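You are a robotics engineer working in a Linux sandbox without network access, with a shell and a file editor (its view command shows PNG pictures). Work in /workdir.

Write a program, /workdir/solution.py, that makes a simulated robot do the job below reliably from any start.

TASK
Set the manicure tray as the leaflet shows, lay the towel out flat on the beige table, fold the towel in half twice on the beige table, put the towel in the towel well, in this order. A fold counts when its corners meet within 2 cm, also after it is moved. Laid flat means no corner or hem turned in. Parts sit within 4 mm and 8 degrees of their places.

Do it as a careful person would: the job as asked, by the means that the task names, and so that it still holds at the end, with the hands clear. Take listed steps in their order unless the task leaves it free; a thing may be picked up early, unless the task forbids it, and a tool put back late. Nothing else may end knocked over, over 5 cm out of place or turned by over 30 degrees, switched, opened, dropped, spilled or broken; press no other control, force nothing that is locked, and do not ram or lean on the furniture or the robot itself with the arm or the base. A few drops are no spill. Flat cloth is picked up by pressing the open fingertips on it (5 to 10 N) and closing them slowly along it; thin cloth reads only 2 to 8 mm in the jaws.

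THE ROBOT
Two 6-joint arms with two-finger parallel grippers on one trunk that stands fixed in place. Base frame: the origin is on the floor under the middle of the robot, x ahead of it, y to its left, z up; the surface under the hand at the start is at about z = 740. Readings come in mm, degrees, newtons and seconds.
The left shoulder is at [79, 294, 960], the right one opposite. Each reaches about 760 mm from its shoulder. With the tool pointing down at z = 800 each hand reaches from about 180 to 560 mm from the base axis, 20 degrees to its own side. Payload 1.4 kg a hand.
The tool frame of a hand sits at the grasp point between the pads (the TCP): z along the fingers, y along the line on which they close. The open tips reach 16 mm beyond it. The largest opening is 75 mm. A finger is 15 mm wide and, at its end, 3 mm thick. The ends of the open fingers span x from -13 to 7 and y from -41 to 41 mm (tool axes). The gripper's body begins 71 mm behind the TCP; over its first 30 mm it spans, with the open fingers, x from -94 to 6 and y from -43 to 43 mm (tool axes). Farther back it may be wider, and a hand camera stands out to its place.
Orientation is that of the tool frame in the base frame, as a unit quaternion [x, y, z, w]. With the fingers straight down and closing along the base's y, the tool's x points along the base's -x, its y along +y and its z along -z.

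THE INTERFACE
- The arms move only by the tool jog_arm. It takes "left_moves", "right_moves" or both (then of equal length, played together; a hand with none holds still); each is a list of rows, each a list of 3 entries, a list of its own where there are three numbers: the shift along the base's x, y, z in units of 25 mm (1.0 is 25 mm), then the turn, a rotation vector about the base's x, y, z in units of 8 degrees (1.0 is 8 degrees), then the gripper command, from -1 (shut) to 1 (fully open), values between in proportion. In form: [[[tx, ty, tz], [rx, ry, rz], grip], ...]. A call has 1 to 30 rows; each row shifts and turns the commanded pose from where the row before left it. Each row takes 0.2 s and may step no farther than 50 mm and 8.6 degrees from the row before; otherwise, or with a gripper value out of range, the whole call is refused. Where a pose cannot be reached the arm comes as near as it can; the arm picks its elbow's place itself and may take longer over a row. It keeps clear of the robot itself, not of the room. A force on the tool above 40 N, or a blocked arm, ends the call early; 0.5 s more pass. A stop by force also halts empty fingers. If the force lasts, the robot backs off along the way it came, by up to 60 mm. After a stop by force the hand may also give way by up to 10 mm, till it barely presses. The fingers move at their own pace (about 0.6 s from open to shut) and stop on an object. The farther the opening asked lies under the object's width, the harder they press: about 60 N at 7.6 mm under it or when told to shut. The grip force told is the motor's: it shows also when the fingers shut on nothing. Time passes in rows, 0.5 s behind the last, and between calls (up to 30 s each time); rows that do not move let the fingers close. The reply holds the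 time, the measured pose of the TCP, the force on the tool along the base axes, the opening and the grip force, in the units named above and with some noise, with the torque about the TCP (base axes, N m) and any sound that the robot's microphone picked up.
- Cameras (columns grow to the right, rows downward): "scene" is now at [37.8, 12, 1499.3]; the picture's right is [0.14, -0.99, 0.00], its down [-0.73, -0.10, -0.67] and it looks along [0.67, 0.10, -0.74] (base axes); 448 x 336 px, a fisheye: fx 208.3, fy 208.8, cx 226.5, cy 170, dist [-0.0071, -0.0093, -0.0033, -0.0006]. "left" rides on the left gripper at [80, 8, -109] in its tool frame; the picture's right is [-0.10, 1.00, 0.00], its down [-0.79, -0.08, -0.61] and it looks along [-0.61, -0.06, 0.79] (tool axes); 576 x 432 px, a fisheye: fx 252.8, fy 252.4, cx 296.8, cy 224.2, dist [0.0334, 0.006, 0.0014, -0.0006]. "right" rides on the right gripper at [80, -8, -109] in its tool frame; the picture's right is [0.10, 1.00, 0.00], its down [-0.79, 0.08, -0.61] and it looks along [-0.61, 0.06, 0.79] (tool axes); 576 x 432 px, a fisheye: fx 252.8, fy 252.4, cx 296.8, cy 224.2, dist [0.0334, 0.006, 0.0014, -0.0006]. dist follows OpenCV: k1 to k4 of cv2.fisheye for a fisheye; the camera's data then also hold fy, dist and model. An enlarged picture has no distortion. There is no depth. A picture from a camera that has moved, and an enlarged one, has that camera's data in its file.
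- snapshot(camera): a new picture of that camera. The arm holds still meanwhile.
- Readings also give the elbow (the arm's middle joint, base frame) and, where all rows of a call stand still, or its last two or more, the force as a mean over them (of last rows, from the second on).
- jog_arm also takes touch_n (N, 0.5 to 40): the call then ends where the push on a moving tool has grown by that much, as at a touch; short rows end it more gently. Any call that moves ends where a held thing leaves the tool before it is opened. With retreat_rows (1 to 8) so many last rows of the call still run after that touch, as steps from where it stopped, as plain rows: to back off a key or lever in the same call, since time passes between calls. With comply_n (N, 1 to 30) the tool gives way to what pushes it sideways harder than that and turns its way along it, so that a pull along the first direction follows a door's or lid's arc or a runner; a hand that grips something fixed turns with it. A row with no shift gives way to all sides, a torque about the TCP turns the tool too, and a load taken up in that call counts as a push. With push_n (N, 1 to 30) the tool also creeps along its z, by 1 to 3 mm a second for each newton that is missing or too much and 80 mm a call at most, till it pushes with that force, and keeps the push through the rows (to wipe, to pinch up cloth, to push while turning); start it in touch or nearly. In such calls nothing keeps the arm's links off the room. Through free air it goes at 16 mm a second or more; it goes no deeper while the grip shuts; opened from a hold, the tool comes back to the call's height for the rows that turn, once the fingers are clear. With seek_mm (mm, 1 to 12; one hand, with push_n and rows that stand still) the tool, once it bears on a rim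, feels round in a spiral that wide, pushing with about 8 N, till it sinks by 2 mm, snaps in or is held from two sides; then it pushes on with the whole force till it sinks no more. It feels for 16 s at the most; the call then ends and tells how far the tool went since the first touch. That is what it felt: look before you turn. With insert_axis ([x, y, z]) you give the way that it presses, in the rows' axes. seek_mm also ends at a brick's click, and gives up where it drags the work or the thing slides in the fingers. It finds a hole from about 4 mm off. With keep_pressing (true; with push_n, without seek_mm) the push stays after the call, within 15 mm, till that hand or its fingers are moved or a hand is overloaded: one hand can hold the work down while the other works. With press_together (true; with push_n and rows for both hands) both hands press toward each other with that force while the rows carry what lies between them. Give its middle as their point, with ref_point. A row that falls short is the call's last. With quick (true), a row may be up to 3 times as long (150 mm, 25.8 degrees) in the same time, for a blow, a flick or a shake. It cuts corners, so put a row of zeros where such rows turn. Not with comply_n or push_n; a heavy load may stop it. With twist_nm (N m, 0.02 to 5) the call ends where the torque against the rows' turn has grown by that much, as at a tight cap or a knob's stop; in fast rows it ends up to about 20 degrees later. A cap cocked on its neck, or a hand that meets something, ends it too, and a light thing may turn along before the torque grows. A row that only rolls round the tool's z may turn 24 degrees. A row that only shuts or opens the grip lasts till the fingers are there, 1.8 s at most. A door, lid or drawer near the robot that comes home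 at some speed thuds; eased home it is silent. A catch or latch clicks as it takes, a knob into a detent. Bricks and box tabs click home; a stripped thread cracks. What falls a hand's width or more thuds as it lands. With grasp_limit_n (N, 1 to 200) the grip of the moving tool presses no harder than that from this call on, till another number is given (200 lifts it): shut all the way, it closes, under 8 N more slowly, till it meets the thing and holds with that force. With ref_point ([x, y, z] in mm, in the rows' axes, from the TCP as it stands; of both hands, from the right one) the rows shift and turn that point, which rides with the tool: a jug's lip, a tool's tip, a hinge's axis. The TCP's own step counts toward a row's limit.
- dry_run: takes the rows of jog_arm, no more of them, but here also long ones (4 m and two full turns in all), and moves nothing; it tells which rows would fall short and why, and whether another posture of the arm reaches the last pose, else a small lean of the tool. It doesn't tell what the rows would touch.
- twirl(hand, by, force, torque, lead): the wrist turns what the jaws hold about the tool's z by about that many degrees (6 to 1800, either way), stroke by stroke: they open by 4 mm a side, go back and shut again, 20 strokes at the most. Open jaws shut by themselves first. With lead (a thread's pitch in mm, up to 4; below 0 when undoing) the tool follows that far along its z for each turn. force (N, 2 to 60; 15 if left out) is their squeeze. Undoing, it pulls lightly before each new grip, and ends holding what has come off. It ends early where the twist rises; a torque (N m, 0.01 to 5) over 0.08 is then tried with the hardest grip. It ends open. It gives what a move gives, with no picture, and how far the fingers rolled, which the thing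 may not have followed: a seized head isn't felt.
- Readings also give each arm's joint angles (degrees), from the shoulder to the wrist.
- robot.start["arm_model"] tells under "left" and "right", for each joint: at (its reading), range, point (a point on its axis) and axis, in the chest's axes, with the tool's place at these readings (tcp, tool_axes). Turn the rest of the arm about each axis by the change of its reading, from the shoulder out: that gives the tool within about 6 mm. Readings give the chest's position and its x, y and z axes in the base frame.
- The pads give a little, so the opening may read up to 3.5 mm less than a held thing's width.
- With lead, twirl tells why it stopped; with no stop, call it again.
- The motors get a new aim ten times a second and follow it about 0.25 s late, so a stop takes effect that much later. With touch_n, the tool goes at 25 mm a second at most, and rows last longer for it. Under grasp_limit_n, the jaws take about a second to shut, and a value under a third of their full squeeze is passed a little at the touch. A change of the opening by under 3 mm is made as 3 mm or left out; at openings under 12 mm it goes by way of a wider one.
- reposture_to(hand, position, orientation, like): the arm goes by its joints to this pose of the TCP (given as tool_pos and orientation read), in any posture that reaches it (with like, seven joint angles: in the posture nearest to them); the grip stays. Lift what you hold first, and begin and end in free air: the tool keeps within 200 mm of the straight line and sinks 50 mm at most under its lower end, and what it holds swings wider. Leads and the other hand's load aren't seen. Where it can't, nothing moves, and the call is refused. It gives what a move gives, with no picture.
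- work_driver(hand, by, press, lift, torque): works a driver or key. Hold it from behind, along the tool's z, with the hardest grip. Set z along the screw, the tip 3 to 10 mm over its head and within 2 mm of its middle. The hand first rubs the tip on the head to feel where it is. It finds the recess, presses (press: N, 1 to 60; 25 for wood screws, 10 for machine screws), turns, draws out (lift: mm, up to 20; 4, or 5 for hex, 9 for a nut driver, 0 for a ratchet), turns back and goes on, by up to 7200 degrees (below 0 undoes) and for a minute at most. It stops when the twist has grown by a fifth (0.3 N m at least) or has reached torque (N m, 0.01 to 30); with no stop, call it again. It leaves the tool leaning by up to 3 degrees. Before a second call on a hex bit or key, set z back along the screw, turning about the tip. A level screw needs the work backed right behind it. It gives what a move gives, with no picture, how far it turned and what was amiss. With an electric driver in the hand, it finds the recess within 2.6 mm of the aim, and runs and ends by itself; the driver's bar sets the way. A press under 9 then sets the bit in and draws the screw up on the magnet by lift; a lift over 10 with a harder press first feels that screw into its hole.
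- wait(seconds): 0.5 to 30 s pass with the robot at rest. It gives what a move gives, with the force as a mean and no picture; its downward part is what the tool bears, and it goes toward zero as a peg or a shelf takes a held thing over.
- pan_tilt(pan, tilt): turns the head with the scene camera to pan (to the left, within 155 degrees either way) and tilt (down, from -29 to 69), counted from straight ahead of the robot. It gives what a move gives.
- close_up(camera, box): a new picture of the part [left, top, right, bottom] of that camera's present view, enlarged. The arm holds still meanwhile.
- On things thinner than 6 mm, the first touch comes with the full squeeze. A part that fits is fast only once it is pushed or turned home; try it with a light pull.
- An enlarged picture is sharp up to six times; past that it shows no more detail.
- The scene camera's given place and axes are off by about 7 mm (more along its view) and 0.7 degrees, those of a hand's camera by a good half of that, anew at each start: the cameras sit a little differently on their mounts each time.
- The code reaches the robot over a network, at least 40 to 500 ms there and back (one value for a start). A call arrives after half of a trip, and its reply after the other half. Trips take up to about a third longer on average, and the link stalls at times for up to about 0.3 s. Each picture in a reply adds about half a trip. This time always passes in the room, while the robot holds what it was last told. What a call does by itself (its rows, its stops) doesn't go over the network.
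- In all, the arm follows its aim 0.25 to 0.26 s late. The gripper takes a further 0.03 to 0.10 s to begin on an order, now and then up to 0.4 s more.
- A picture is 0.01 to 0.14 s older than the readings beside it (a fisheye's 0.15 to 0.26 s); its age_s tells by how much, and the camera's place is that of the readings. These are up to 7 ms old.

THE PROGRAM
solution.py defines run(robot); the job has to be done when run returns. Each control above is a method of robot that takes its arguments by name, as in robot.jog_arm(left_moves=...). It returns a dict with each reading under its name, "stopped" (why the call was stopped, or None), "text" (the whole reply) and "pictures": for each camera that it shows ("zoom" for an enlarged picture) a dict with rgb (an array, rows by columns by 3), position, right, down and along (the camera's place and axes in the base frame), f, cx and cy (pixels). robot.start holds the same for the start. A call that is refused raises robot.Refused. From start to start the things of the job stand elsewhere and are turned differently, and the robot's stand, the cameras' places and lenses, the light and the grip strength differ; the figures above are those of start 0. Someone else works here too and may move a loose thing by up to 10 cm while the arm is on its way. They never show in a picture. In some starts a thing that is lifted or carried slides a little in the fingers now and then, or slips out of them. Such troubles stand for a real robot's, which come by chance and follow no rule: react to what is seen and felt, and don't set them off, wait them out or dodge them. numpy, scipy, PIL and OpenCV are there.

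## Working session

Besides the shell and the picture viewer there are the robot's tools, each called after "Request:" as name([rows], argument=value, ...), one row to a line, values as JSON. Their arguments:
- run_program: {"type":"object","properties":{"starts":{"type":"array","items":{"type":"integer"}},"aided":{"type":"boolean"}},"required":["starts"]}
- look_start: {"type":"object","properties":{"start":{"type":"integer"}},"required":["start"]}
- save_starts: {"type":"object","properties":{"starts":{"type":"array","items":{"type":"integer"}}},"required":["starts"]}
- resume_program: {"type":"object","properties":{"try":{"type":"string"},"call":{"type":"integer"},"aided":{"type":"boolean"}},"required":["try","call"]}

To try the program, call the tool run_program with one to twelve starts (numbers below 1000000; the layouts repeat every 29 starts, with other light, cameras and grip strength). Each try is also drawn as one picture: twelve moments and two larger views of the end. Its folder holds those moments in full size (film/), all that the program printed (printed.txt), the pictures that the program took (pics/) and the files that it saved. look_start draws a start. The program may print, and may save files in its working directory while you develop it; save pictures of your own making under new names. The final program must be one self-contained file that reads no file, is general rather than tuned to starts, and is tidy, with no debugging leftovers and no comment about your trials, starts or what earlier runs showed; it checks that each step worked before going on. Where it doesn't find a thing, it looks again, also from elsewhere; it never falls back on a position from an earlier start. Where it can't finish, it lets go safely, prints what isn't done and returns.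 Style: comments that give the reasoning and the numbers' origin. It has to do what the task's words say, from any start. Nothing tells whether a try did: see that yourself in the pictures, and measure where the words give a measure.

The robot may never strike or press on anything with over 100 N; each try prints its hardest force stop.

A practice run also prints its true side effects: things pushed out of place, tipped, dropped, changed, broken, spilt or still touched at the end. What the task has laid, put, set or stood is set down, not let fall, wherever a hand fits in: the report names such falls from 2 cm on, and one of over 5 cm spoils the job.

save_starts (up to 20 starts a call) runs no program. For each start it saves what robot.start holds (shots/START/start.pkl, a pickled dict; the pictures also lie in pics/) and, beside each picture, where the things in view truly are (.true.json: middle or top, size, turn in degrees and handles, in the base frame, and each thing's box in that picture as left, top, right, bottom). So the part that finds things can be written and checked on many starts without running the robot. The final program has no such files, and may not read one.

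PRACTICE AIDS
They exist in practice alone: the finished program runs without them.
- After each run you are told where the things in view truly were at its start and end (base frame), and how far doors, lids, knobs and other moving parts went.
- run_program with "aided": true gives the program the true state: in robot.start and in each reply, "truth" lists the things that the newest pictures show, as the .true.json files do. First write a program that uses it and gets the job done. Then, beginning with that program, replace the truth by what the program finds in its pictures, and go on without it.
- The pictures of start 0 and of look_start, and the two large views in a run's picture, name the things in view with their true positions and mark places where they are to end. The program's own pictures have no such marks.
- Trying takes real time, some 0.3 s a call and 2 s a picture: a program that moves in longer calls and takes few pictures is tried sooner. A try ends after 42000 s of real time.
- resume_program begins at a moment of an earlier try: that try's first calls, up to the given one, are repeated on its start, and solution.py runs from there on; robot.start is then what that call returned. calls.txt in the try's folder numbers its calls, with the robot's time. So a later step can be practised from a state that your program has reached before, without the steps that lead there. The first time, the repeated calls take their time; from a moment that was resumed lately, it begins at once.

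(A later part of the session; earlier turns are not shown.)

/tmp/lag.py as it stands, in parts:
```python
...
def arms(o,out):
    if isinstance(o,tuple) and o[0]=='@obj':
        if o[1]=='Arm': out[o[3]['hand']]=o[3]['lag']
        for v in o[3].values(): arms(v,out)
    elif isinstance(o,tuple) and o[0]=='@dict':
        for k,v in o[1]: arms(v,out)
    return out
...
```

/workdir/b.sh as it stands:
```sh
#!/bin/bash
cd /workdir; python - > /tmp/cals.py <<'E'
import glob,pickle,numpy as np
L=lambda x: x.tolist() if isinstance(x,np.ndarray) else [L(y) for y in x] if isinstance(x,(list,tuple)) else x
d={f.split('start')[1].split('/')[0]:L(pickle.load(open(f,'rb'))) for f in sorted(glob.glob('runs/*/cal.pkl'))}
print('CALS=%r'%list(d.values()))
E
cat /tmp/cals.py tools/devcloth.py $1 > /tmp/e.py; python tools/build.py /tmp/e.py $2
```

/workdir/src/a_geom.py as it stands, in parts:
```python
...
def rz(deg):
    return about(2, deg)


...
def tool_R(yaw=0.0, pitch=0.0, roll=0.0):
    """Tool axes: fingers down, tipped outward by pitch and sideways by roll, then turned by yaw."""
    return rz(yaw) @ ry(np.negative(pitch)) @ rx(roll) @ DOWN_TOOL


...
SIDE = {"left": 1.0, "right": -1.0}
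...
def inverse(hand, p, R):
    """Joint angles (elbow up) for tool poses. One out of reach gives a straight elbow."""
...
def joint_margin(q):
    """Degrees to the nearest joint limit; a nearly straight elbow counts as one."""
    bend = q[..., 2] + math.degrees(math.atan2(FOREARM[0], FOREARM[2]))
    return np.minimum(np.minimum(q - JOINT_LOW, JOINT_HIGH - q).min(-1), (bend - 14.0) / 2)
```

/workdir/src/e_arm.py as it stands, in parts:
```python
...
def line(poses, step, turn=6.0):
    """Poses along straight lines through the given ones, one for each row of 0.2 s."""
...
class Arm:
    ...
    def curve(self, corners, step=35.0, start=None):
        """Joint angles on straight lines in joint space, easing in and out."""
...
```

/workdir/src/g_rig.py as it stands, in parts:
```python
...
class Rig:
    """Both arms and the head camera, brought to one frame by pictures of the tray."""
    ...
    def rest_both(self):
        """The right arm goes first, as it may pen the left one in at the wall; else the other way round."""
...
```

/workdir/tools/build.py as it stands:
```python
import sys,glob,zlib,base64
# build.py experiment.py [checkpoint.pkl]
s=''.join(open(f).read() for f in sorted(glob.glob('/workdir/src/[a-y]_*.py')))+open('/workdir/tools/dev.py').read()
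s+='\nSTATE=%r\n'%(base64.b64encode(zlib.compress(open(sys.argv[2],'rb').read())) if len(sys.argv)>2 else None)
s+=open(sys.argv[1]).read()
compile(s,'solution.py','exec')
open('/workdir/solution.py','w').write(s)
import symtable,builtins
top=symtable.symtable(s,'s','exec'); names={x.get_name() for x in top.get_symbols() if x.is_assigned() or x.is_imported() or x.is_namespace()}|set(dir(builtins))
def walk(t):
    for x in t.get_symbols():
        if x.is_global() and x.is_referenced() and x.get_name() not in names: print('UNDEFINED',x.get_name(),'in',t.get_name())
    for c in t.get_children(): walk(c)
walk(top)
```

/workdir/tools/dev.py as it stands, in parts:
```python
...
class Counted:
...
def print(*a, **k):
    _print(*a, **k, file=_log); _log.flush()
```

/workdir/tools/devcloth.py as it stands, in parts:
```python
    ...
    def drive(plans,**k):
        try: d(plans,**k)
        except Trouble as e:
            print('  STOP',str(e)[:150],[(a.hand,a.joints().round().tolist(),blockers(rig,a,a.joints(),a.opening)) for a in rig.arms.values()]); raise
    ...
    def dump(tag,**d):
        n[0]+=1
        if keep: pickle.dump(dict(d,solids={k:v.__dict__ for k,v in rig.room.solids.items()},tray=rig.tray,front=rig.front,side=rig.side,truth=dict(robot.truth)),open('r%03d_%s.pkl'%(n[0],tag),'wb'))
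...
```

View /workdir/v/m.png

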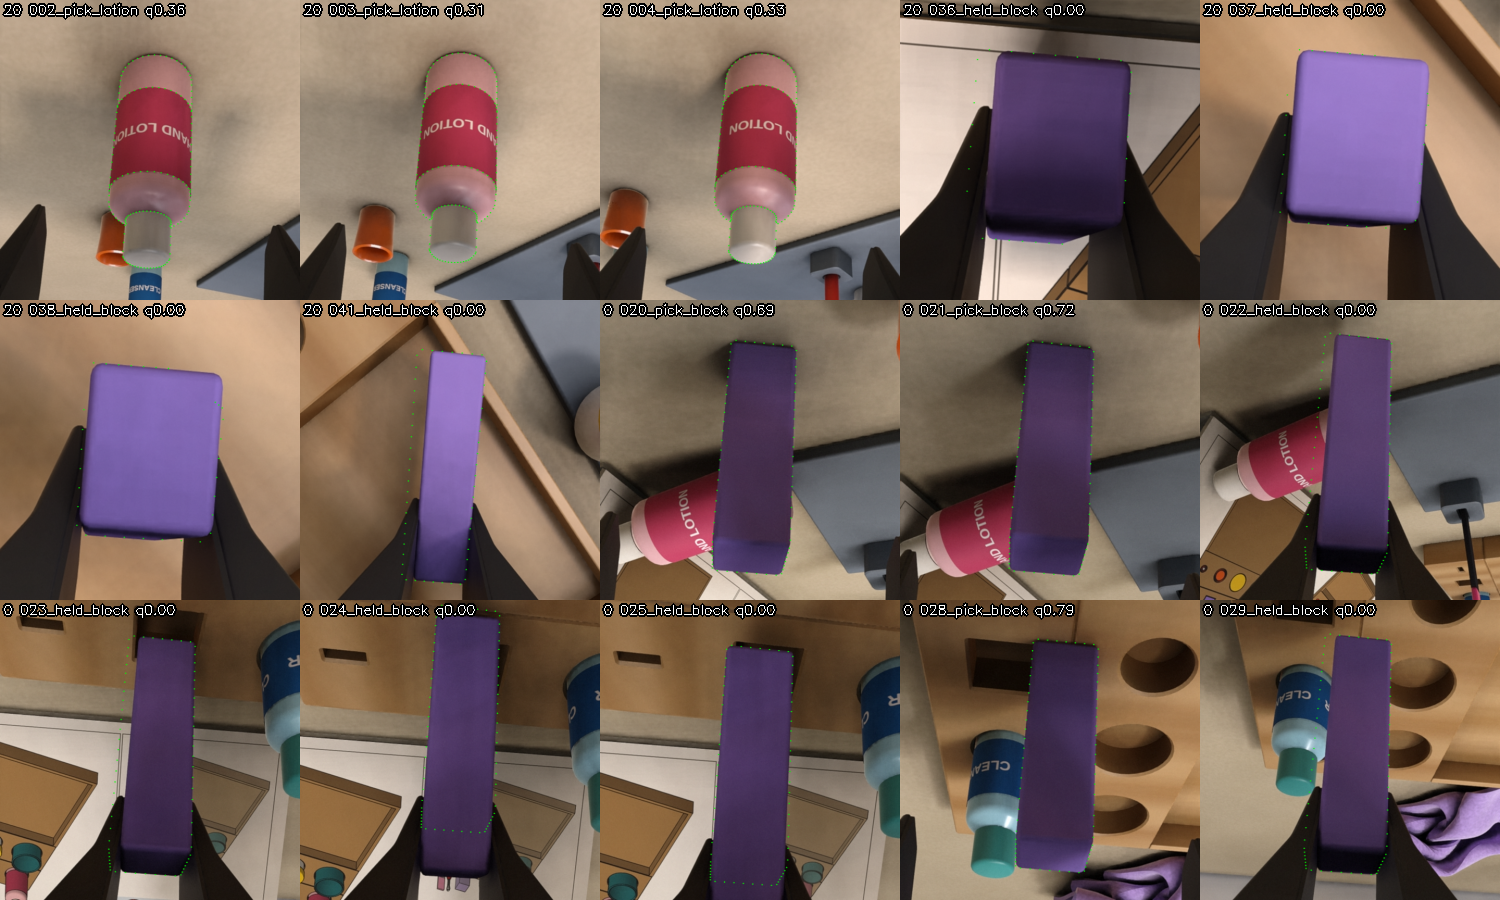

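```bash
cd /workdir; sed -n 70,124p src/a_geom.py; cat > exp25.py <<'E'
def run(robot):
    robot=Counted(robot); rig=Rig(robot); rig.rest_both(); A=list(rig.arms.values()); log=[]
    def go(qs,still=1):
        n=max(len(q) for q in qs); before=[a.q.copy() for a in A]
        drive({a:(list(q)+[q[-1]]*(n+still-len(q)),[1.0]*(n+still)) for a,q in zip(A,qs)})
        for a,b in zip(A,before): log.append((a.hand,b,a.q.copy(),a.lag.copy(),a.force.copy(),n))
    for r,z,pitch,spin,roll in ((230,930,-5,0,0),(330,930,15,40,0),(430,930,0,-60,0),(430,930,50,0,20),(520,930,30,70,-15),(580,930,45,0,0),(630,940,60,0,0)):
        H=[0,-32]; P=[np.array([60,300*SIDE[a.hand],z])+r*rz(h)[:,0] for a,h in zip(A,H)]; R=[tool_R(h,pitch,roll)@rz(spin) for h in H]
        Q=[inverse(a.hand,p,x) for a,p,x in zip(A,P,R)]
        if min(joint_margin(q) for q in Q)<3: print('skip',r); continue
        go([a.curve([q],35.0,a.q) for a,q in zip(A,Q)])
        for d in ([0,0,45],[0,0,0],[0,0,20],[-40,0,20],[0,0,20],[0,30,20],[0,0,0],[0,0,0]):
            go([[inverse(a.hand,*x) for x in line([a.command,(p+rz(h)@np.array(d,float),x)],7.0)] for a,p,x,h in zip(A,P,R,H)])
        for s in (1,-1):
            go([[q+s*k*np.array([0,0,0,4,4,4]) for k in (.5,1)] for q in Q])
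    pickle.dump(log,open('lag.pkl','wb'))
E
./b.sh exp25.py
```

```text
def tool_R(yaw=0.0, pitch=0.0, roll=0.0):
    """Tool axes: fingers down, tipped outward by pitch and sideways by roll, then turned by yaw."""
    return rz(yaw) @ ry(np.negative(pitch)) @ rx(roll) @ DOWN_TOOL


# Link lengths and joint ranges are those of robot.start["arm_model"], moved to
# the posture in which the upper arm stands upright and the tool points down.
SIDE = {"left": 1.0, "right": -1.0}
UPPER_ARM = 264.0
FOREARM = np.array([245.0, 0.0, 60.0])
WRIST_DROP = 74.0
TCP_FROM_WRIST = np.array([44.0, 0.0, 166.3])
JOINT_LOW = np.array([-148.0, -88.0, -88.0, -178.0, -88.0, -118.0])
JOINT_HIGH = np.array([148.0, 118.0, 85.0, -2.0, 88.0, 118.0])


def forward(hand, q, links=False):
    """The tool's place and axes at six angles about the base's own axes (or at many such sets)."""
    R = rz(q[..., 0])
    shoulder = np.array([60.0, 300.0 * SIDE[hand], 960.0]) + R[..., 0] * 20.0
    R = R @ ry(q[..., 1])
    elbow = shoulder + R[..., 2] * UPPER_ARM
    R = R @ ry(q[..., 2])
    pitch_joint = elbow + R @ FOREARM
    R = R @ ry(q[..., 3])
    wrist, outward = pitch_joint - R[..., 2] * WRIST_DROP, R[..., 0]
    R = R @ rx(q[..., 4]) @ rz(q[..., 5]) @ DOWN_TOOL
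    p = wrist + R @ TCP_FROM_WRIST
    return (p, R, (shoulder, elbow, pitch_joint, wrist, outward)) if links else (p, R)


def inverse(hand, p, R):
    """Joint angles (elbow up) for tool poses. One out of reach gives a straight elbow."""
    w = p - R @ TCP_FROM_WRIST - np.array([60.0, 300.0 * SIDE[hand], 960.0])
    q1 = np.arctan2(w[..., 1], w[..., 0])
    M = rz(-np.degrees(q1)) @ R @ DOWN_TOOL
    q5 = np.arcsin(np.clip(-M[..., 1, 2], -1, 1))
    pitch = np.arctan2(M[..., 0, 2], M[..., 2, 2])
    q6 = np.arctan2(M[..., 1, 0], M[..., 1, 1])
    r = np.hypot(w[..., 0], w[..., 1]) - 20.0 + WRIST_DROP * np.sin(pitch)
    z = w[..., 2] + WRIST_DROP * np.cos(pitch)
    fore = math.hypot(FOREARM[0], FOREARM[2])
    c = np.clip((r * r + z * z - UPPER_ARM ** 2 - fore ** 2) / (2 * UPPER_ARM * fore), -1, 1)
    bend = np.arccos(c)
    q2 = np.arctan2(r, z) - np.arctan2(fore * np.sin(bend), UPPER_ARM + fore * c)
    q3 = bend - math.atan2(FOREARM[0], FOREARM[2])
    return np.degrees(np.stack([q1, q2, q3, pitch - q2 - q3, q5, q6], -1))


def joint_margin(q):
    """Degrees to the nearest joint limit; a nearly straight elbow counts as one."""
    bend = q[..., 2] + math.degrees(math.atan2(FOREARM[0], FOREARM[2]))
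    return np.minimum(np.minimum(q - JOINT_LOW, JOINT_HIGH - q).min(-1), (bend - 14.0) / 2)
```

Request:
run_program(starts=[0,5,13,20,27,16], aided=true)

```text
start 0: the program crashed; ended at 58 s after 31 calls; force stops 0; side effects: none; picture: runs/048_start0/film.png
truly, at the start (base frame, mm): manicure tray middle [425.0, 16.0, 752.0], turned -89.0 degrees; hand lotion bottle middle [605.0, -326.0, 768.0], turned -117.0 degrees; cleanser bottle middle [430.0, -504.0, 782.0], turned 74.0 degrees; shine block middle [542.0, -382.0, 782.0], turned 152.0 degrees; salon file middle [522.0, -215.0, 805.0], turned -90.0 degrees; soaking cup middle [308.0, -430.0, 761.0], turned -95.0 degrees; cuticle cream jar middle [244.0, -225.0, 766.0], turned -176.0 degrees; dappen pot middle [470.0, -406.0, 758.0], turned 161.0 degrees; cuticle pusher middle [375.0, -295.0, 806.0], turned -90.0 degrees; towel middle [410.0, 228.0, 764.0], its own corners [[500.0, 294.0, 744.0], [417.0, 238.0, 743.0], [254.0, 177.0, 750.0], [454.0, 303.0, 762.0]], 28% lying open; beige table top [627.0, -390.0, 740.0], turned -90.0 degrees; towel well top [363.0, 15.0, 746.0], turned -89.0 degrees; manicure board middle [410.0, -255.0, 754.0], turned -90.0 degrees
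truly, at the end (base frame, mm): manicure tray middle [425.0, 16.0, 752.0], turned -89.0 degrees; hand lotion bottle middle [605.0, -326.0, 768.0], turned -117.0 degrees; cleanser bottle middle [430.0, -504.0, 782.0], turned 74.0 degrees; shine block middle [542.0, -382.0, 782.0], turned 152.0 degrees; salon file middle [522.0, -215.0, 805.0], turned -90.0 degrees; soaking cup middle [308.0, -430.0, 761.0], turned -95.0 degrees; cuticle cream jar middle [244.0, -225.0, 766.0], turned -176.0 degrees; dappen pot middle [470.0, -406.0, 758.0], turned 161.0 degrees; cuticle pusher middle [375.0, -295.0, 806.0], turned -90.0 degrees; towel middle [410.0, 228.0, 764.0], its own corners [[500.0, 294.0, 744.0], [417.0, 238.0, 743.0], [254.0, 177.0, 750.0], [454.0, 303.0, 762.0]], 28% lying open; beige table top [627.0, -390.0, 740.0], turned -90.0 degrees; towel well top [363.0, 15.0, 746.0], turned -89.0 degrees; manicure board middle [410.0, -255.0, 754.0], turned -90.0 degrees; teal t-shirt middle [457.0, -830.0, 749.0], its own corners (two of the hem, then the upper outer ends) [[268.0, -765.0, 748.0], [268.0, -894.0, 749.0], [422.0, -789.0, 749.0], [414.0, -868.0, 745.0]], the middle of its top edge [307.0, -830.0, 746.0], 32% lying open
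Traceback (most recent call last):
  File "solution.py", line 2839, in run
    go([[inverse(a.hand,*x) for x in line([a.command,(p+rz(h)@np.array(d,float),x)],7.0)] for a,p,x,h in zip(A,P,R,H)])
    ~~^^^^^^^^^^^^^^^^^^^^^^^^^^^^^^^^^^^^^^^^^^^^^^^^^^^^^^^^^^^^^^^^^^^^^^^^^^^^^^^^^^^^^^^^^^^^^^^^^^^^^^^^^^^^^^^^^
  File "solution.py", line 2831, in go
    drive({a:(list(q)+[q[-1]]*(n+still-len(q)),[1.0]*(n+still)) for a,q in zip(A,qs)})
    ~~~~~^^^^^^^^^^^^^^^^^^^^^^^^^^^^^^^^^^^^^^^^^^^^^^^^^^^^^^^^^^^^^^^^^^^^^^^^^^^^^
  File "solution.py", line 450, in drive
    raise Trouble("the arm stopped: %s" % why)
<run_path>.Trouble: the arm stopped: row 5 (row 5: joint 4 at its end (1 is at the shoulder); short by 4.0 mm and 0.0 degrees)

start 5: the program crashed; ended at 58 s after 31 calls; force stops 0; side effects: none; picture: runs/048_start5/film.png
truly, at the start (base frame, mm): manicure tray middle [424.0, -66.0, 752.0], turned 158.0 degrees; hand lotion bottle middle [599.0, -324.0, 789.0], turned -165.0 degrees; cleanser bottle middle [351.0, -320.0, 790.0], turned 54.0 degrees; shine block middle [454.0, -308.0, 790.0], turned 57.0 degrees; salon file middle [505.0, -312.0, 805.0], turned -90.0 degrees; soaking cup middle [295.0, -590.0, 761.0], turned 169.0 degrees; cuticle cream jar middle [403.0, -465.0, 760.0], turned 0.0 degrees; dappen pot middle [583.0, -477.0, 758.0], turned -157.0 degrees; cuticle pusher middle [357.0, -392.0, 806.0], turned -90.0 degrees; towel middle [467.0, 153.0, 764.0], its own corners [[565.0, 207.0, 745.0], [471.0, 163.0, 743.0], [314.0, 137.0, 744.0], [520.0, 223.0, 757.0]], 25% lying open; beige table top [627.0, -490.0, 740.0], turned -90.0 degrees; towel well top [447.0, -9.0, 746.0], turned 158.0 degrees; manicure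 board middle [392.0, -352.0, 754.0], turned -90.0 degrees
truly, at the end (base frame, mm): manicure tray middle [424.0, -66.0, 752.0], turned 158.0 degrees; hand lotion bottle middle [599.0, -324.0, 789.0], turned -165.0 degrees; cleanser bottle middle [351.0, -320.0, 790.0], turned 54.0 degrees; shine block middle [454.0, -308.0, 790.0], turned 57.0 degrees; salon file middle [505.0, -312.0, 805.0], turned -90.0 degrees; soaking cup middle [295.0, -590.0, 761.0], turned 169.0 degrees; cuticle cream jar middle [403.0, -465.0, 760.0], turned 0.0 degrees; dappen pot middle [583.0, -477.0, 758.0], turned -157.0 degrees; cuticle pusher middle [357.0, -392.0, 806.0], turned -90.0 degrees; towel middle [467.0, 153.0, 764.0], its own corners [[565.0, 207.0, 745.0], [471.0, 163.0, 743.0], [314.0, 137.0, 744.0], [520.0, 223.0, 757.0]], 25% lying open; beige table top [627.0, -490.0, 740.0], turned -90.0 degrees; towel well top [447.0, -9.0, 746.0], turned 158.0 degrees; manicure board middle [392.0, -352.0, 754.0], turned -90.0 degrees
Traceback (most recent call last):
  File "solution.py", line 2839, in run
    go([[inverse(a.hand,*x) for x in line([a.command,(p+rz(h)@np.array(d,float),x)],7.0)] for a,p,x,h in zip(A,P,R,H)])
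    ~~^^^^^^^^^^^^^^^^^^^^^^^^^^^^^^^^^^^^^^^^^^^^^^^^^^^^^^^^^^^^^^^^^^^^^^^^^^^^^^^^^^^^^^^^^^^^^^^^^^^^^^^^^^^^^^^^^
  File "solution.py", line 2831, in go
    drive({a:(list(q)+[q[-1]]*(n+still-len(q)),[1.0]*(n+still)) for a,q in zip(A,qs)})
    ~~~~~^^^^^^^^^^^^^^^^^^^^^^^^^^^^^^^^^^^^^^^^^^^^^^^^^^^^^^^^^^^^^^^^^^^^^^^^^^^^^
  File "solution.py", line 450, in drive
    raise Trouble("the arm stopped: %s" % why)
<run_path>.Trouble: the arm stopped: row 6 (row 6: joint 4 at its end (1 is at the shoulder); short by 9.0 mm and 0.0 degrees)

start 13: the program crashed; ended at 63 s after 31 calls; force stops 0; side effects: none; picture: runs/048_start13/film.png
truly, at the start (base frame, mm): manicure tray middle [429.0, -88.0, 752.0], turned 179.0 degrees; hand lotion bottle middle [619.0, -229.0, 789.0], turned 171.0 degrees; cleanser bottle middle [653.0, -424.0, 782.0], turned 52.0 degrees; shine block middle [709.0, -484.0, 782.0], turned 43.0 degrees; salon file middle [573.0, -315.0, 805.0], turned -90.0 degrees; soaking cup middle [492.0, -391.0, 769.0], turned -89.0 degrees; cuticle cream jar middle [293.0, -311.0, 766.0], turned -96.0 degrees; dappen pot middle [472.0, -488.0, 758.0], turned -34.0 degrees; cuticle pusher middle [425.0, -395.0, 806.0], turned -90.0 degrees; towel middle [480.0, 211.0, 762.0], its own corners [[578.0, 265.0, 745.0], [489.0, 219.0, 743.0], [322.0, 187.0, 769.0], [538.0, 294.0, 750.0]], 31% lying open; beige table top [677.0, -490.0, 740.0], turned -90.0 degrees; towel well top [430.0, -26.0, 746.0], turned 179.0 degrees; manicure board middle [460.0, -355.0, 754.0], turned -90.0 degrees
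truly, at the end (base frame, mm): manicure tray middle [429.0, -88.0, 752.0], turned 179.0 degrees; hand lotion bottle middle [619.0, -229.0, 789.0], turned 171.0 degrees; cleanser bottle middle [653.0, -424.0, 782.0], turned 52.0 degrees; shine block middle [709.0, -484.0, 782.0], turned 43.0 degrees; salon file middle [573.0, -315.0, 805.0], turned -90.0 degrees; soaking cup middle [492.0, -391.0, 769.0], turned -89.0 degrees; cuticle cream jar middle [293.0, -311.0, 766.0], turned -96.0 degrees; dappen pot middle [472.0, -488.0, 758.0], turned -34.0 degrees; cuticle pusher middle [425.0, -395.0, 806.0], turned -90.0 degrees; towel middle [480.0, 211.0, 762.0], its own corners [[578.0, 265.0, 745.0], [489.0, 219.0, 743.0], [322.0, 187.0, 769.0], [538.0, 294.0, 750.0]], 31% lying open; beige table top [677.0, -490.0, 740.0], turned -90.0 degrees; towel well top [430.0, -26.0, 746.0], turned 179.0 degrees; manicure board middle [460.0, -355.0, 754.0], turned -90.0 degrees
Traceback (most recent call last):
  File "solution.py", line 2839, in run
    go([[inverse(a.hand,*x) for x in line([a.command,(p+rz(h)@np.array(d,float),x)],7.0)] for a,p,x,h in zip(A,P,R,H)])
    ~~^^^^^^^^^^^^^^^^^^^^^^^^^^^^^^^^^^^^^^^^^^^^^^^^^^^^^^^^^^^^^^^^^^^^^^^^^^^^^^^^^^^^^^^^^^^^^^^^^^^^^^^^^^^^^^^^^
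  File "solution.py", line 2831, in go
    drive({a:(list(q)+[q[-1]]*(n+still-len(q)),[1.0]*(n+still)) for a,q in zip(A,qs)})
    ~~~~~^^^^^^^^^^^^^^^^^^^^^^^^^^^^^^^^^^^^^^^^^^^^^^^^^^^^^^^^^^^^^^^^^^^^^^^^^^^^^
  File "solution.py", line 450, in drive
    raise Trouble("the arm stopped: %s" % why)
<run_path>.Trouble: the arm stopped: row 6 (row 6: joint 4 at its end (1 is at the shoulder); short by 8.0 mm and 0.0 degrees)

start 20: the program crashed; ended at 56 s after 30 calls; force stops 0; side effects: none; picture: runs/048_start20/film.png
truly, at the start (base frame, mm): manicure tray middle [403.0, -81.0, 752.0], turned -90.0 degrees; hand lotion bottle middle [260.0, -513.0, 789.0], turned -160.0 degrees; cleanser bottle middle [472.0, -444.0, 782.0], turned 25.0 degrees; shine block middle [578.0, -254.0, 752.0], turned -91.0 degrees; salon file middle [480.0, -262.0, 805.0], turned -93.0 degrees; soaking cup middle [233.0, -302.0, 769.0], turned 103.0 degrees; cuticle cream jar middle [334.0, -239.0, 770.0], turned 161.0 degrees; dappen pot middle [407.0, -491.0, 758.0], turned 145.0 degrees; cuticle pusher middle [328.0, -334.0, 806.0], turned -93.0 degrees; towel middle [388.0, 264.0, 763.0], its own corners [[501.0, 276.0, 743.0], [397.0, 267.0, 742.0], [236.0, 285.0, 750.0], [458.0, 327.0, 747.0]], 31% lying open; beige table top [577.0, -440.0, 740.0], turned -90.0 degrees; towel well top [341.0, -80.0, 746.0], turned -90.0 degrees; manicure board middle [365.0, -296.0, 754.0], turned -93.0 degrees
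truly, at the end (base frame, mm): manicure tray middle [403.0, -81.0, 752.0], turned -90.0 degrees; hand lotion bottle middle [260.0, -513.0, 789.0], turned -160.0 degrees; cleanser bottle middle [472.0, -444.0, 782.0], turned 25.0 degrees; shine block middle [578.0, -254.0, 752.0], turned -91.0 degrees; salon file middle [480.0, -262.0, 805.0], turned -93.0 degrees; soaking cup middle [233.0, -302.0, 769.0], turned 103.0 degrees; cuticle cream jar middle [334.0, -239.0, 770.0], turned 161.0 degrees; dappen pot middle [407.0, -491.0, 758.0], turned 145.0 degrees; cuticle pusher middle [328.0, -334.0, 806.0], turned -93.0 degrees; towel middle [388.0, 264.0, 763.0], its own corners [[501.0, 276.0, 743.0], [397.0, 267.0, 742.0], [236.0, 285.0, 750.0], [458.0, 327.0, 747.0]], 31% lying open; beige table top [577.0, -440.0, 740.0], turned -90.0 degrees; towel well top [341.0, -80.0, 746.0], turned -90.0 degrees; manicure board middle [365.0, -296.0, 754.0], turned -93.0 degrees; teal t-shirt middle [407.0, -880.0, 749.0], its own corners (two of the hem, then the upper outer ends) [[218.0, -815.0, 748.0], [218.0, -944.0, 749.0], [372.0, -839.0, 749.0], [364.0, -918.0, 745.0]], the middle of its top edge [257.0, -880.0, 746.0], 32% lying open; manicure tray leaflet middle [716.0, -208.0, 873.0], turned -87.0 degrees
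Traceback (most recent call last):
  File "solution.py", line 2839, in run
    go([[inverse(a.hand,*x) for x in line([a.command,(p+rz(h)@np.array(d,float),x)],7.0)] for a,p,x,h in zip(A,P,R,H)])
    ~~^^^^^^^^^^^^^^^^^^^^^^^^^^^^^^^^^^^^^^^^^^^^^^^^^^^^^^^^^^^^^^^^^^^^^^^^^^^^^^^^^^^^^^^^^^^^^^^^^^^^^^^^^^^^^^^^^
  File "solution.py", line 2831, in go
    drive({a:(list(q)+[q[-1]]*(n+still-len(q)),[1.0]*(n+still)) for a,q in zip(A,qs)})
    ~~~~~^^^^^^^^^^^^^^^^^^^^^^^^^^^^^^^^^^^^^^^^^^^^^^^^^^^^^^^^^^^^^^^^^^^^^^^^^^^^^
  File "solution.py", line 450, in drive
    raise Trouble("the arm stopped: %s" % why)
<run_path>.Trouble: the arm stopped: row 5 (row 5: joint 4 at its end (1 is at the shoulder); short by 4.0 mm and 0.0 degrees)

start 27: the program crashed; ended at 58 s after 31 calls; force stops 0; side effects: none; picture: runs/048_start27/film.png
truly, at the start (base frame, mm): manicure tray middle [474.0, 87.0, 752.0], turned 167.0 degrees; hand lotion bottle middle [510.0, -317.0, 789.0], turned -122.0 degrees; cleanser bottle middle [662.0, -239.0, 773.0], turned 134.0 degrees; shine block middle [542.0, -227.0, 790.0], turned -79.0 degrees; salon file middle [573.0, -165.0, 805.0], turned -90.0 degrees; soaking cup middle [495.0, -163.0, 769.0], turned 79.0 degrees; cuticle cream jar middle [469.0, -470.0, 762.0], turned -138.0 degrees; dappen pot middle [322.0, -364.0, 758.0], turned -81.0 degrees; cuticle pusher middle [425.0, -245.0, 806.0], turned -90.0 degrees; towel middle [535.0, 285.0, 766.0], its own corners [[618.0, 357.0, 744.0], [541.0, 293.0, 743.0], [395.0, 209.0, 754.0], [563.0, 351.0, 743.0]], 26% lying open; beige table top [677.0, -340.0, 740.0], turned -90.0 degrees; towel well top [488.0, 148.0, 746.0], turned 167.0 degrees;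 manicure board middle [460.0, -205.0, 754.0], turned -90.0 degrees
truly, at the end (base frame, mm): manicure tray middle [474.0, 87.0, 752.0], turned 167.0 degrees; hand lotion bottle middle [510.0, -317.0, 789.0], turned -122.0 degrees; cleanser bottle middle [662.0, -239.0, 773.0], turned 134.0 degrees; shine block middle [542.0, -227.0, 790.0], turned -79.0 degrees; salon file middle [573.0, -165.0, 805.0], turned -90.0 degrees; soaking cup middle [495.0, -163.0, 769.0], turned 79.0 degrees; cuticle cream jar middle [469.0, -470.0, 762.0], turned -138.0 degrees; dappen pot middle [322.0, -364.0, 758.0], turned -81.0 degrees; cuticle pusher middle [425.0, -245.0, 806.0], turned -90.0 degrees; towel middle [535.0, 285.0, 766.0], its own corners [[618.0, 357.0, 744.0], [541.0, 293.0, 743.0], [395.0, 209.0, 754.0], [563.0, 351.0, 743.0]], 26% lying open; beige table top [677.0, -340.0, 740.0], turned -90.0 degrees; towel well top [488.0, 148.0, 746.0], turned 167.0 degrees; teal t-shirt middle [507.0, -780.0, 749.0], its own corners (two of the hem, then the upper outer ends) [[318.0, -715.0, 748.0], [318.0, -844.0, 749.0], [472.0, -739.0, 749.0], [464.0, -818.0, 745.0]], the middle of its top edge [357.0, -780.0, 746.0], 32% lying open; manicure board middle [460.0, -205.0, 754.0], turned -90.0 degrees
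Traceback (most recent call last):
  File "solution.py", line 2839, in run
    go([[inverse(a.hand,*x) for x in line([a.command,(p+rz(h)@np.array(d,float),x)],7.0)] for a,p,x,h in zip(A,P,R,H)])
    ~~^^^^^^^^^^^^^^^^^^^^^^^^^^^^^^^^^^^^^^^^^^^^^^^^^^^^^^^^^^^^^^^^^^^^^^^^^^^^^^^^^^^^^^^^^^^^^^^^^^^^^^^^^^^^^^^^^
  File "solution.py", line 2831, in go
    drive({a:(list(q)+[q[-1]]*(n+still-len(q)),[1.0]*(n+still)) for a,q in zip(A,qs)})
    ~~~~~^^^^^^^^^^^^^^^^^^^^^^^^^^^^^^^^^^^^^^^^^^^^^^^^^^^^^^^^^^^^^^^^^^^^^^^^^^^^^
  File "solution.py", line 450, in drive
    raise Trouble("the arm stopped: %s" % why)
<run_path>.Trouble: the arm stopped: row 6 (row 6: joint 4 at its end (1 is at the shoulder); short by 8.0 mm and 0.0 degrees)

start 16: the program crashed; ended at 61 s after 31 calls; force stops 0; side effects: none; picture: runs/048_start16/film.png
truly, at the start (base frame, mm): manicure tray middle [414.0, -6.0, 752.0], turned -79.0 degrees; hand lotion bottle middle [270.0, -291.0, 797.0], turned 104.0 degrees; cleanser bottle middle [592.0, -247.0, 755.0], turned -90.0 degrees; shine block middle [439.0, -470.0, 782.0], turned 2.0 degrees; salon file middle [512.0, -210.0, 805.0], turned -90.0 degrees; soaking cup middle [504.0, -409.0, 761.0], turned 66.0 degrees; cuticle cream jar middle [289.0, -209.0, 770.0], turned -90.0 degrees; dappen pot middle [585.0, -328.0, 758.0], turned -136.0 degrees; cuticle pusher middle [365.0, -291.0, 806.0], turned -90.0 degrees; towel middle [384.0, 307.0, 763.0], its own corners [[495.0, 340.0, 745.0], [401.0, 313.0, 743.0], [221.0, 313.0, 751.0], [448.0, 366.0, 752.0]], 28% lying open; beige table top [627.0, -390.0, 740.0], turned -90.0 degrees; towel well top [353.0, -18.0, 746.0], turned -79.0 degrees; manicure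 board middle [400.0, -251.0, 754.0], turned -90.0 degrees
truly, at the end (base frame, mm): manicure tray middle [414.0, -6.0, 752.0], turned -79.0 degrees; hand lotion bottle middle [270.0, -291.0, 797.0], turned 104.0 degrees; cleanser bottle middle [592.0, -247.0, 755.0], turned -90.0 degrees; shine block middle [439.0, -470.0, 782.0], turned 2.0 degrees; salon file middle [512.0, -210.0, 805.0], turned -90.0 degrees; soaking cup middle [504.0, -409.0, 761.0], turned 66.0 degrees; cuticle cream jar middle [289.0, -209.0, 770.0], turned -90.0 degrees; dappen pot middle [585.0, -328.0, 758.0], turned -136.0 degrees; cuticle pusher middle [365.0, -291.0, 806.0], turned -90.0 degrees; towel middle [384.0, 307.0, 763.0], its own corners [[495.0, 340.0, 745.0], [401.0, 313.0, 743.0], [221.0, 313.0, 751.0], [448.0, 366.0, 752.0]], 28% lying open; beige table top [627.0, -390.0, 740.0], turned -90.0 degrees; towel well top [353.0, -18.0, 746.0], turned -79.0 degrees; manicure board middle [400.0, -251.0, 754.0], turned -90.0 degrees; teal t-shirt middle [457.0, -830.0, 749.0], its own corners (two of the hem, then the upper outer ends) [[268.0, -765.0, 748.0], [268.0, -894.0, 749.0], [422.0, -789.0, 749.0], [414.0, -868.0, 745.0]], the middle of its top edge [307.0, -830.0, 746.0], 32% lying open
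Traceback (most recent call last):
  File "solution.py", line 2839, in run
    go([[inverse(a.hand,*x) for x in line([a.command,(p+rz(h)@np.array(d,float),x)],7.0)] for a,p,x,h in zip(A,P,R,H)])
    ~~^^^^^^^^^^^^^^^^^^^^^^^^^^^^^^^^^^^^^^^^^^^^^^^^^^^^^^^^^^^^^^^^^^^^^^^^^^^^^^^^^^^^^^^^^^^^^^^^^^^^^^^^^^^^^^^^^
  File "solution.py", line 2831, in go
    drive({a:(list(q)+[q[-1]]*(n+still-len(q)),[1.0]*(n+still)) for a,q in zip(A,qs)})
    ~~~~~^^^^^^^^^^^^^^^^^^^^^^^^^^^^^^^^^^^^^^^^^^^^^^^^^^^^^^^^^^^^^^^^^^^^^^^^^^^^^
  File "solution.py", line 450, in drive
    raise Trouble("the arm stopped: %s" % why)
<run_path>.Trouble: the arm stopped: row 6 (row 6: joint 4 at its end (1 is at the shoulder); short by 8.0 mm and 0.0 degrees)
```

```bash
cd /workdir && ls && wc -l src/*.py && cat exp25.py && cat b.sh
```

```text
b.sh
e.sh
exp1.py
exp10.py
exp11.py
exp12.py
exp13.py
exp14.py
exp15.py
exp16.py
exp17.py
exp18.py
exp19.py
exp2.py
exp20.py
exp21.py
exp22.py
exp23.py
exp24.py
exp25.py
exp3.py
exp4.py
exp5.py
exp6.py
exp7.py
exp8.py
exp9.py
last.sh
lg.sh
lib21.py
pics
runs
s.sh
shots
solution.py
src
st.sh
start0
tools
v
   124 src/a_geom.py
    49 src/b_cam.py
    61 src/c_edges.py
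   128 src/d_tray.py
   279 src/e_arm.py
   214 src/f_room.py
   251 src/g_rig.py
   214 src/h_part.py
   169 src/i_find.py
   340 src/j_set.py
   248 src/m_cloth.py
   385 src/n_towel.py
   120 src/o_fold.py
  2582 total
def run(robot):
    robot=Counted(robot); rig=Rig(robot); rig.rest_both(); A=list(rig.arms.values()); log=[]
    def go(qs,still=1):
        n=max(len(q) for q in qs); before=[a.q.copy() for a in A]
        drive({a:(list(q)+[q[-1]]*(n+still-len(q)),[1.0]*(n+still)) for a,q in zip(A,qs)})
        for a,b in zip(A,before): log.append((a.hand,b,a.q.copy(),a.lag.copy(),a.force.copy(),n))
    for r,z,pitch,spin,roll in ((230,930,-5,0,0),(330,930,15,40,0),(430,930,0,-60,0),(430,930,50,0,20),(520,930,30,70,-15),(580,930,45,0,0),(630,940,60,0,0)):
        H=[0,-32]; P=[np.array([60,300*SIDE[a.hand],z])+r*rz(h)[:,0] for a,h in zip(A,H)]; R=[tool_R(h,pitch,roll)@rz(spin) for h in H]
        Q=[inverse(a.hand,p,x) for a,p,x in zip(A,P,R)]
        if min(joint_margin(q) for q in Q)<3: print('skip',r); continue
        go([a.curve([q],35.0,a.q) for a,q in zip(A,Q)])
        for d in ([0,0,45],[0,0,0],[0,0,20],[-40,0,20],[0,0,20],[0,30,20],[0,0,0],[0,0,0]):
            go([[inverse(a.hand,*x) for x in line([a.command,(p+rz(h)@np.array(d,float),x)],7.0)] for a,p,x,h in zip(A,P,R,H)])
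        for s in (1,-1):
            go([[q+s*k*np.array([0,0,0,4,4,4]) for k in (.5,1)] for q in Q])
    pickle.dump(log,open('lag.pkl','wb'))
#!/bin/bash
cd /workdir; python - > /tmp/cals.py <<'E'
import glob,pickle,numpy as np
L=lambda x: x.tolist() if isinstance(x,np.ndarray) else [L(y) for y in x] if isinstance(x,(list,tuple)) else x
d={f.split('start')[1].split('/')[0]:L(pickle.load(open(f,'rb'))) for f in sorted(glob.glob('runs/*/cal.pkl'))}
print('CALS=%r'%list(d.values()))
E
cat /tmp/cals.py tools/devcloth.py $1 > /tmp/e.py; python tools/build.py /tmp/e.py $2
```

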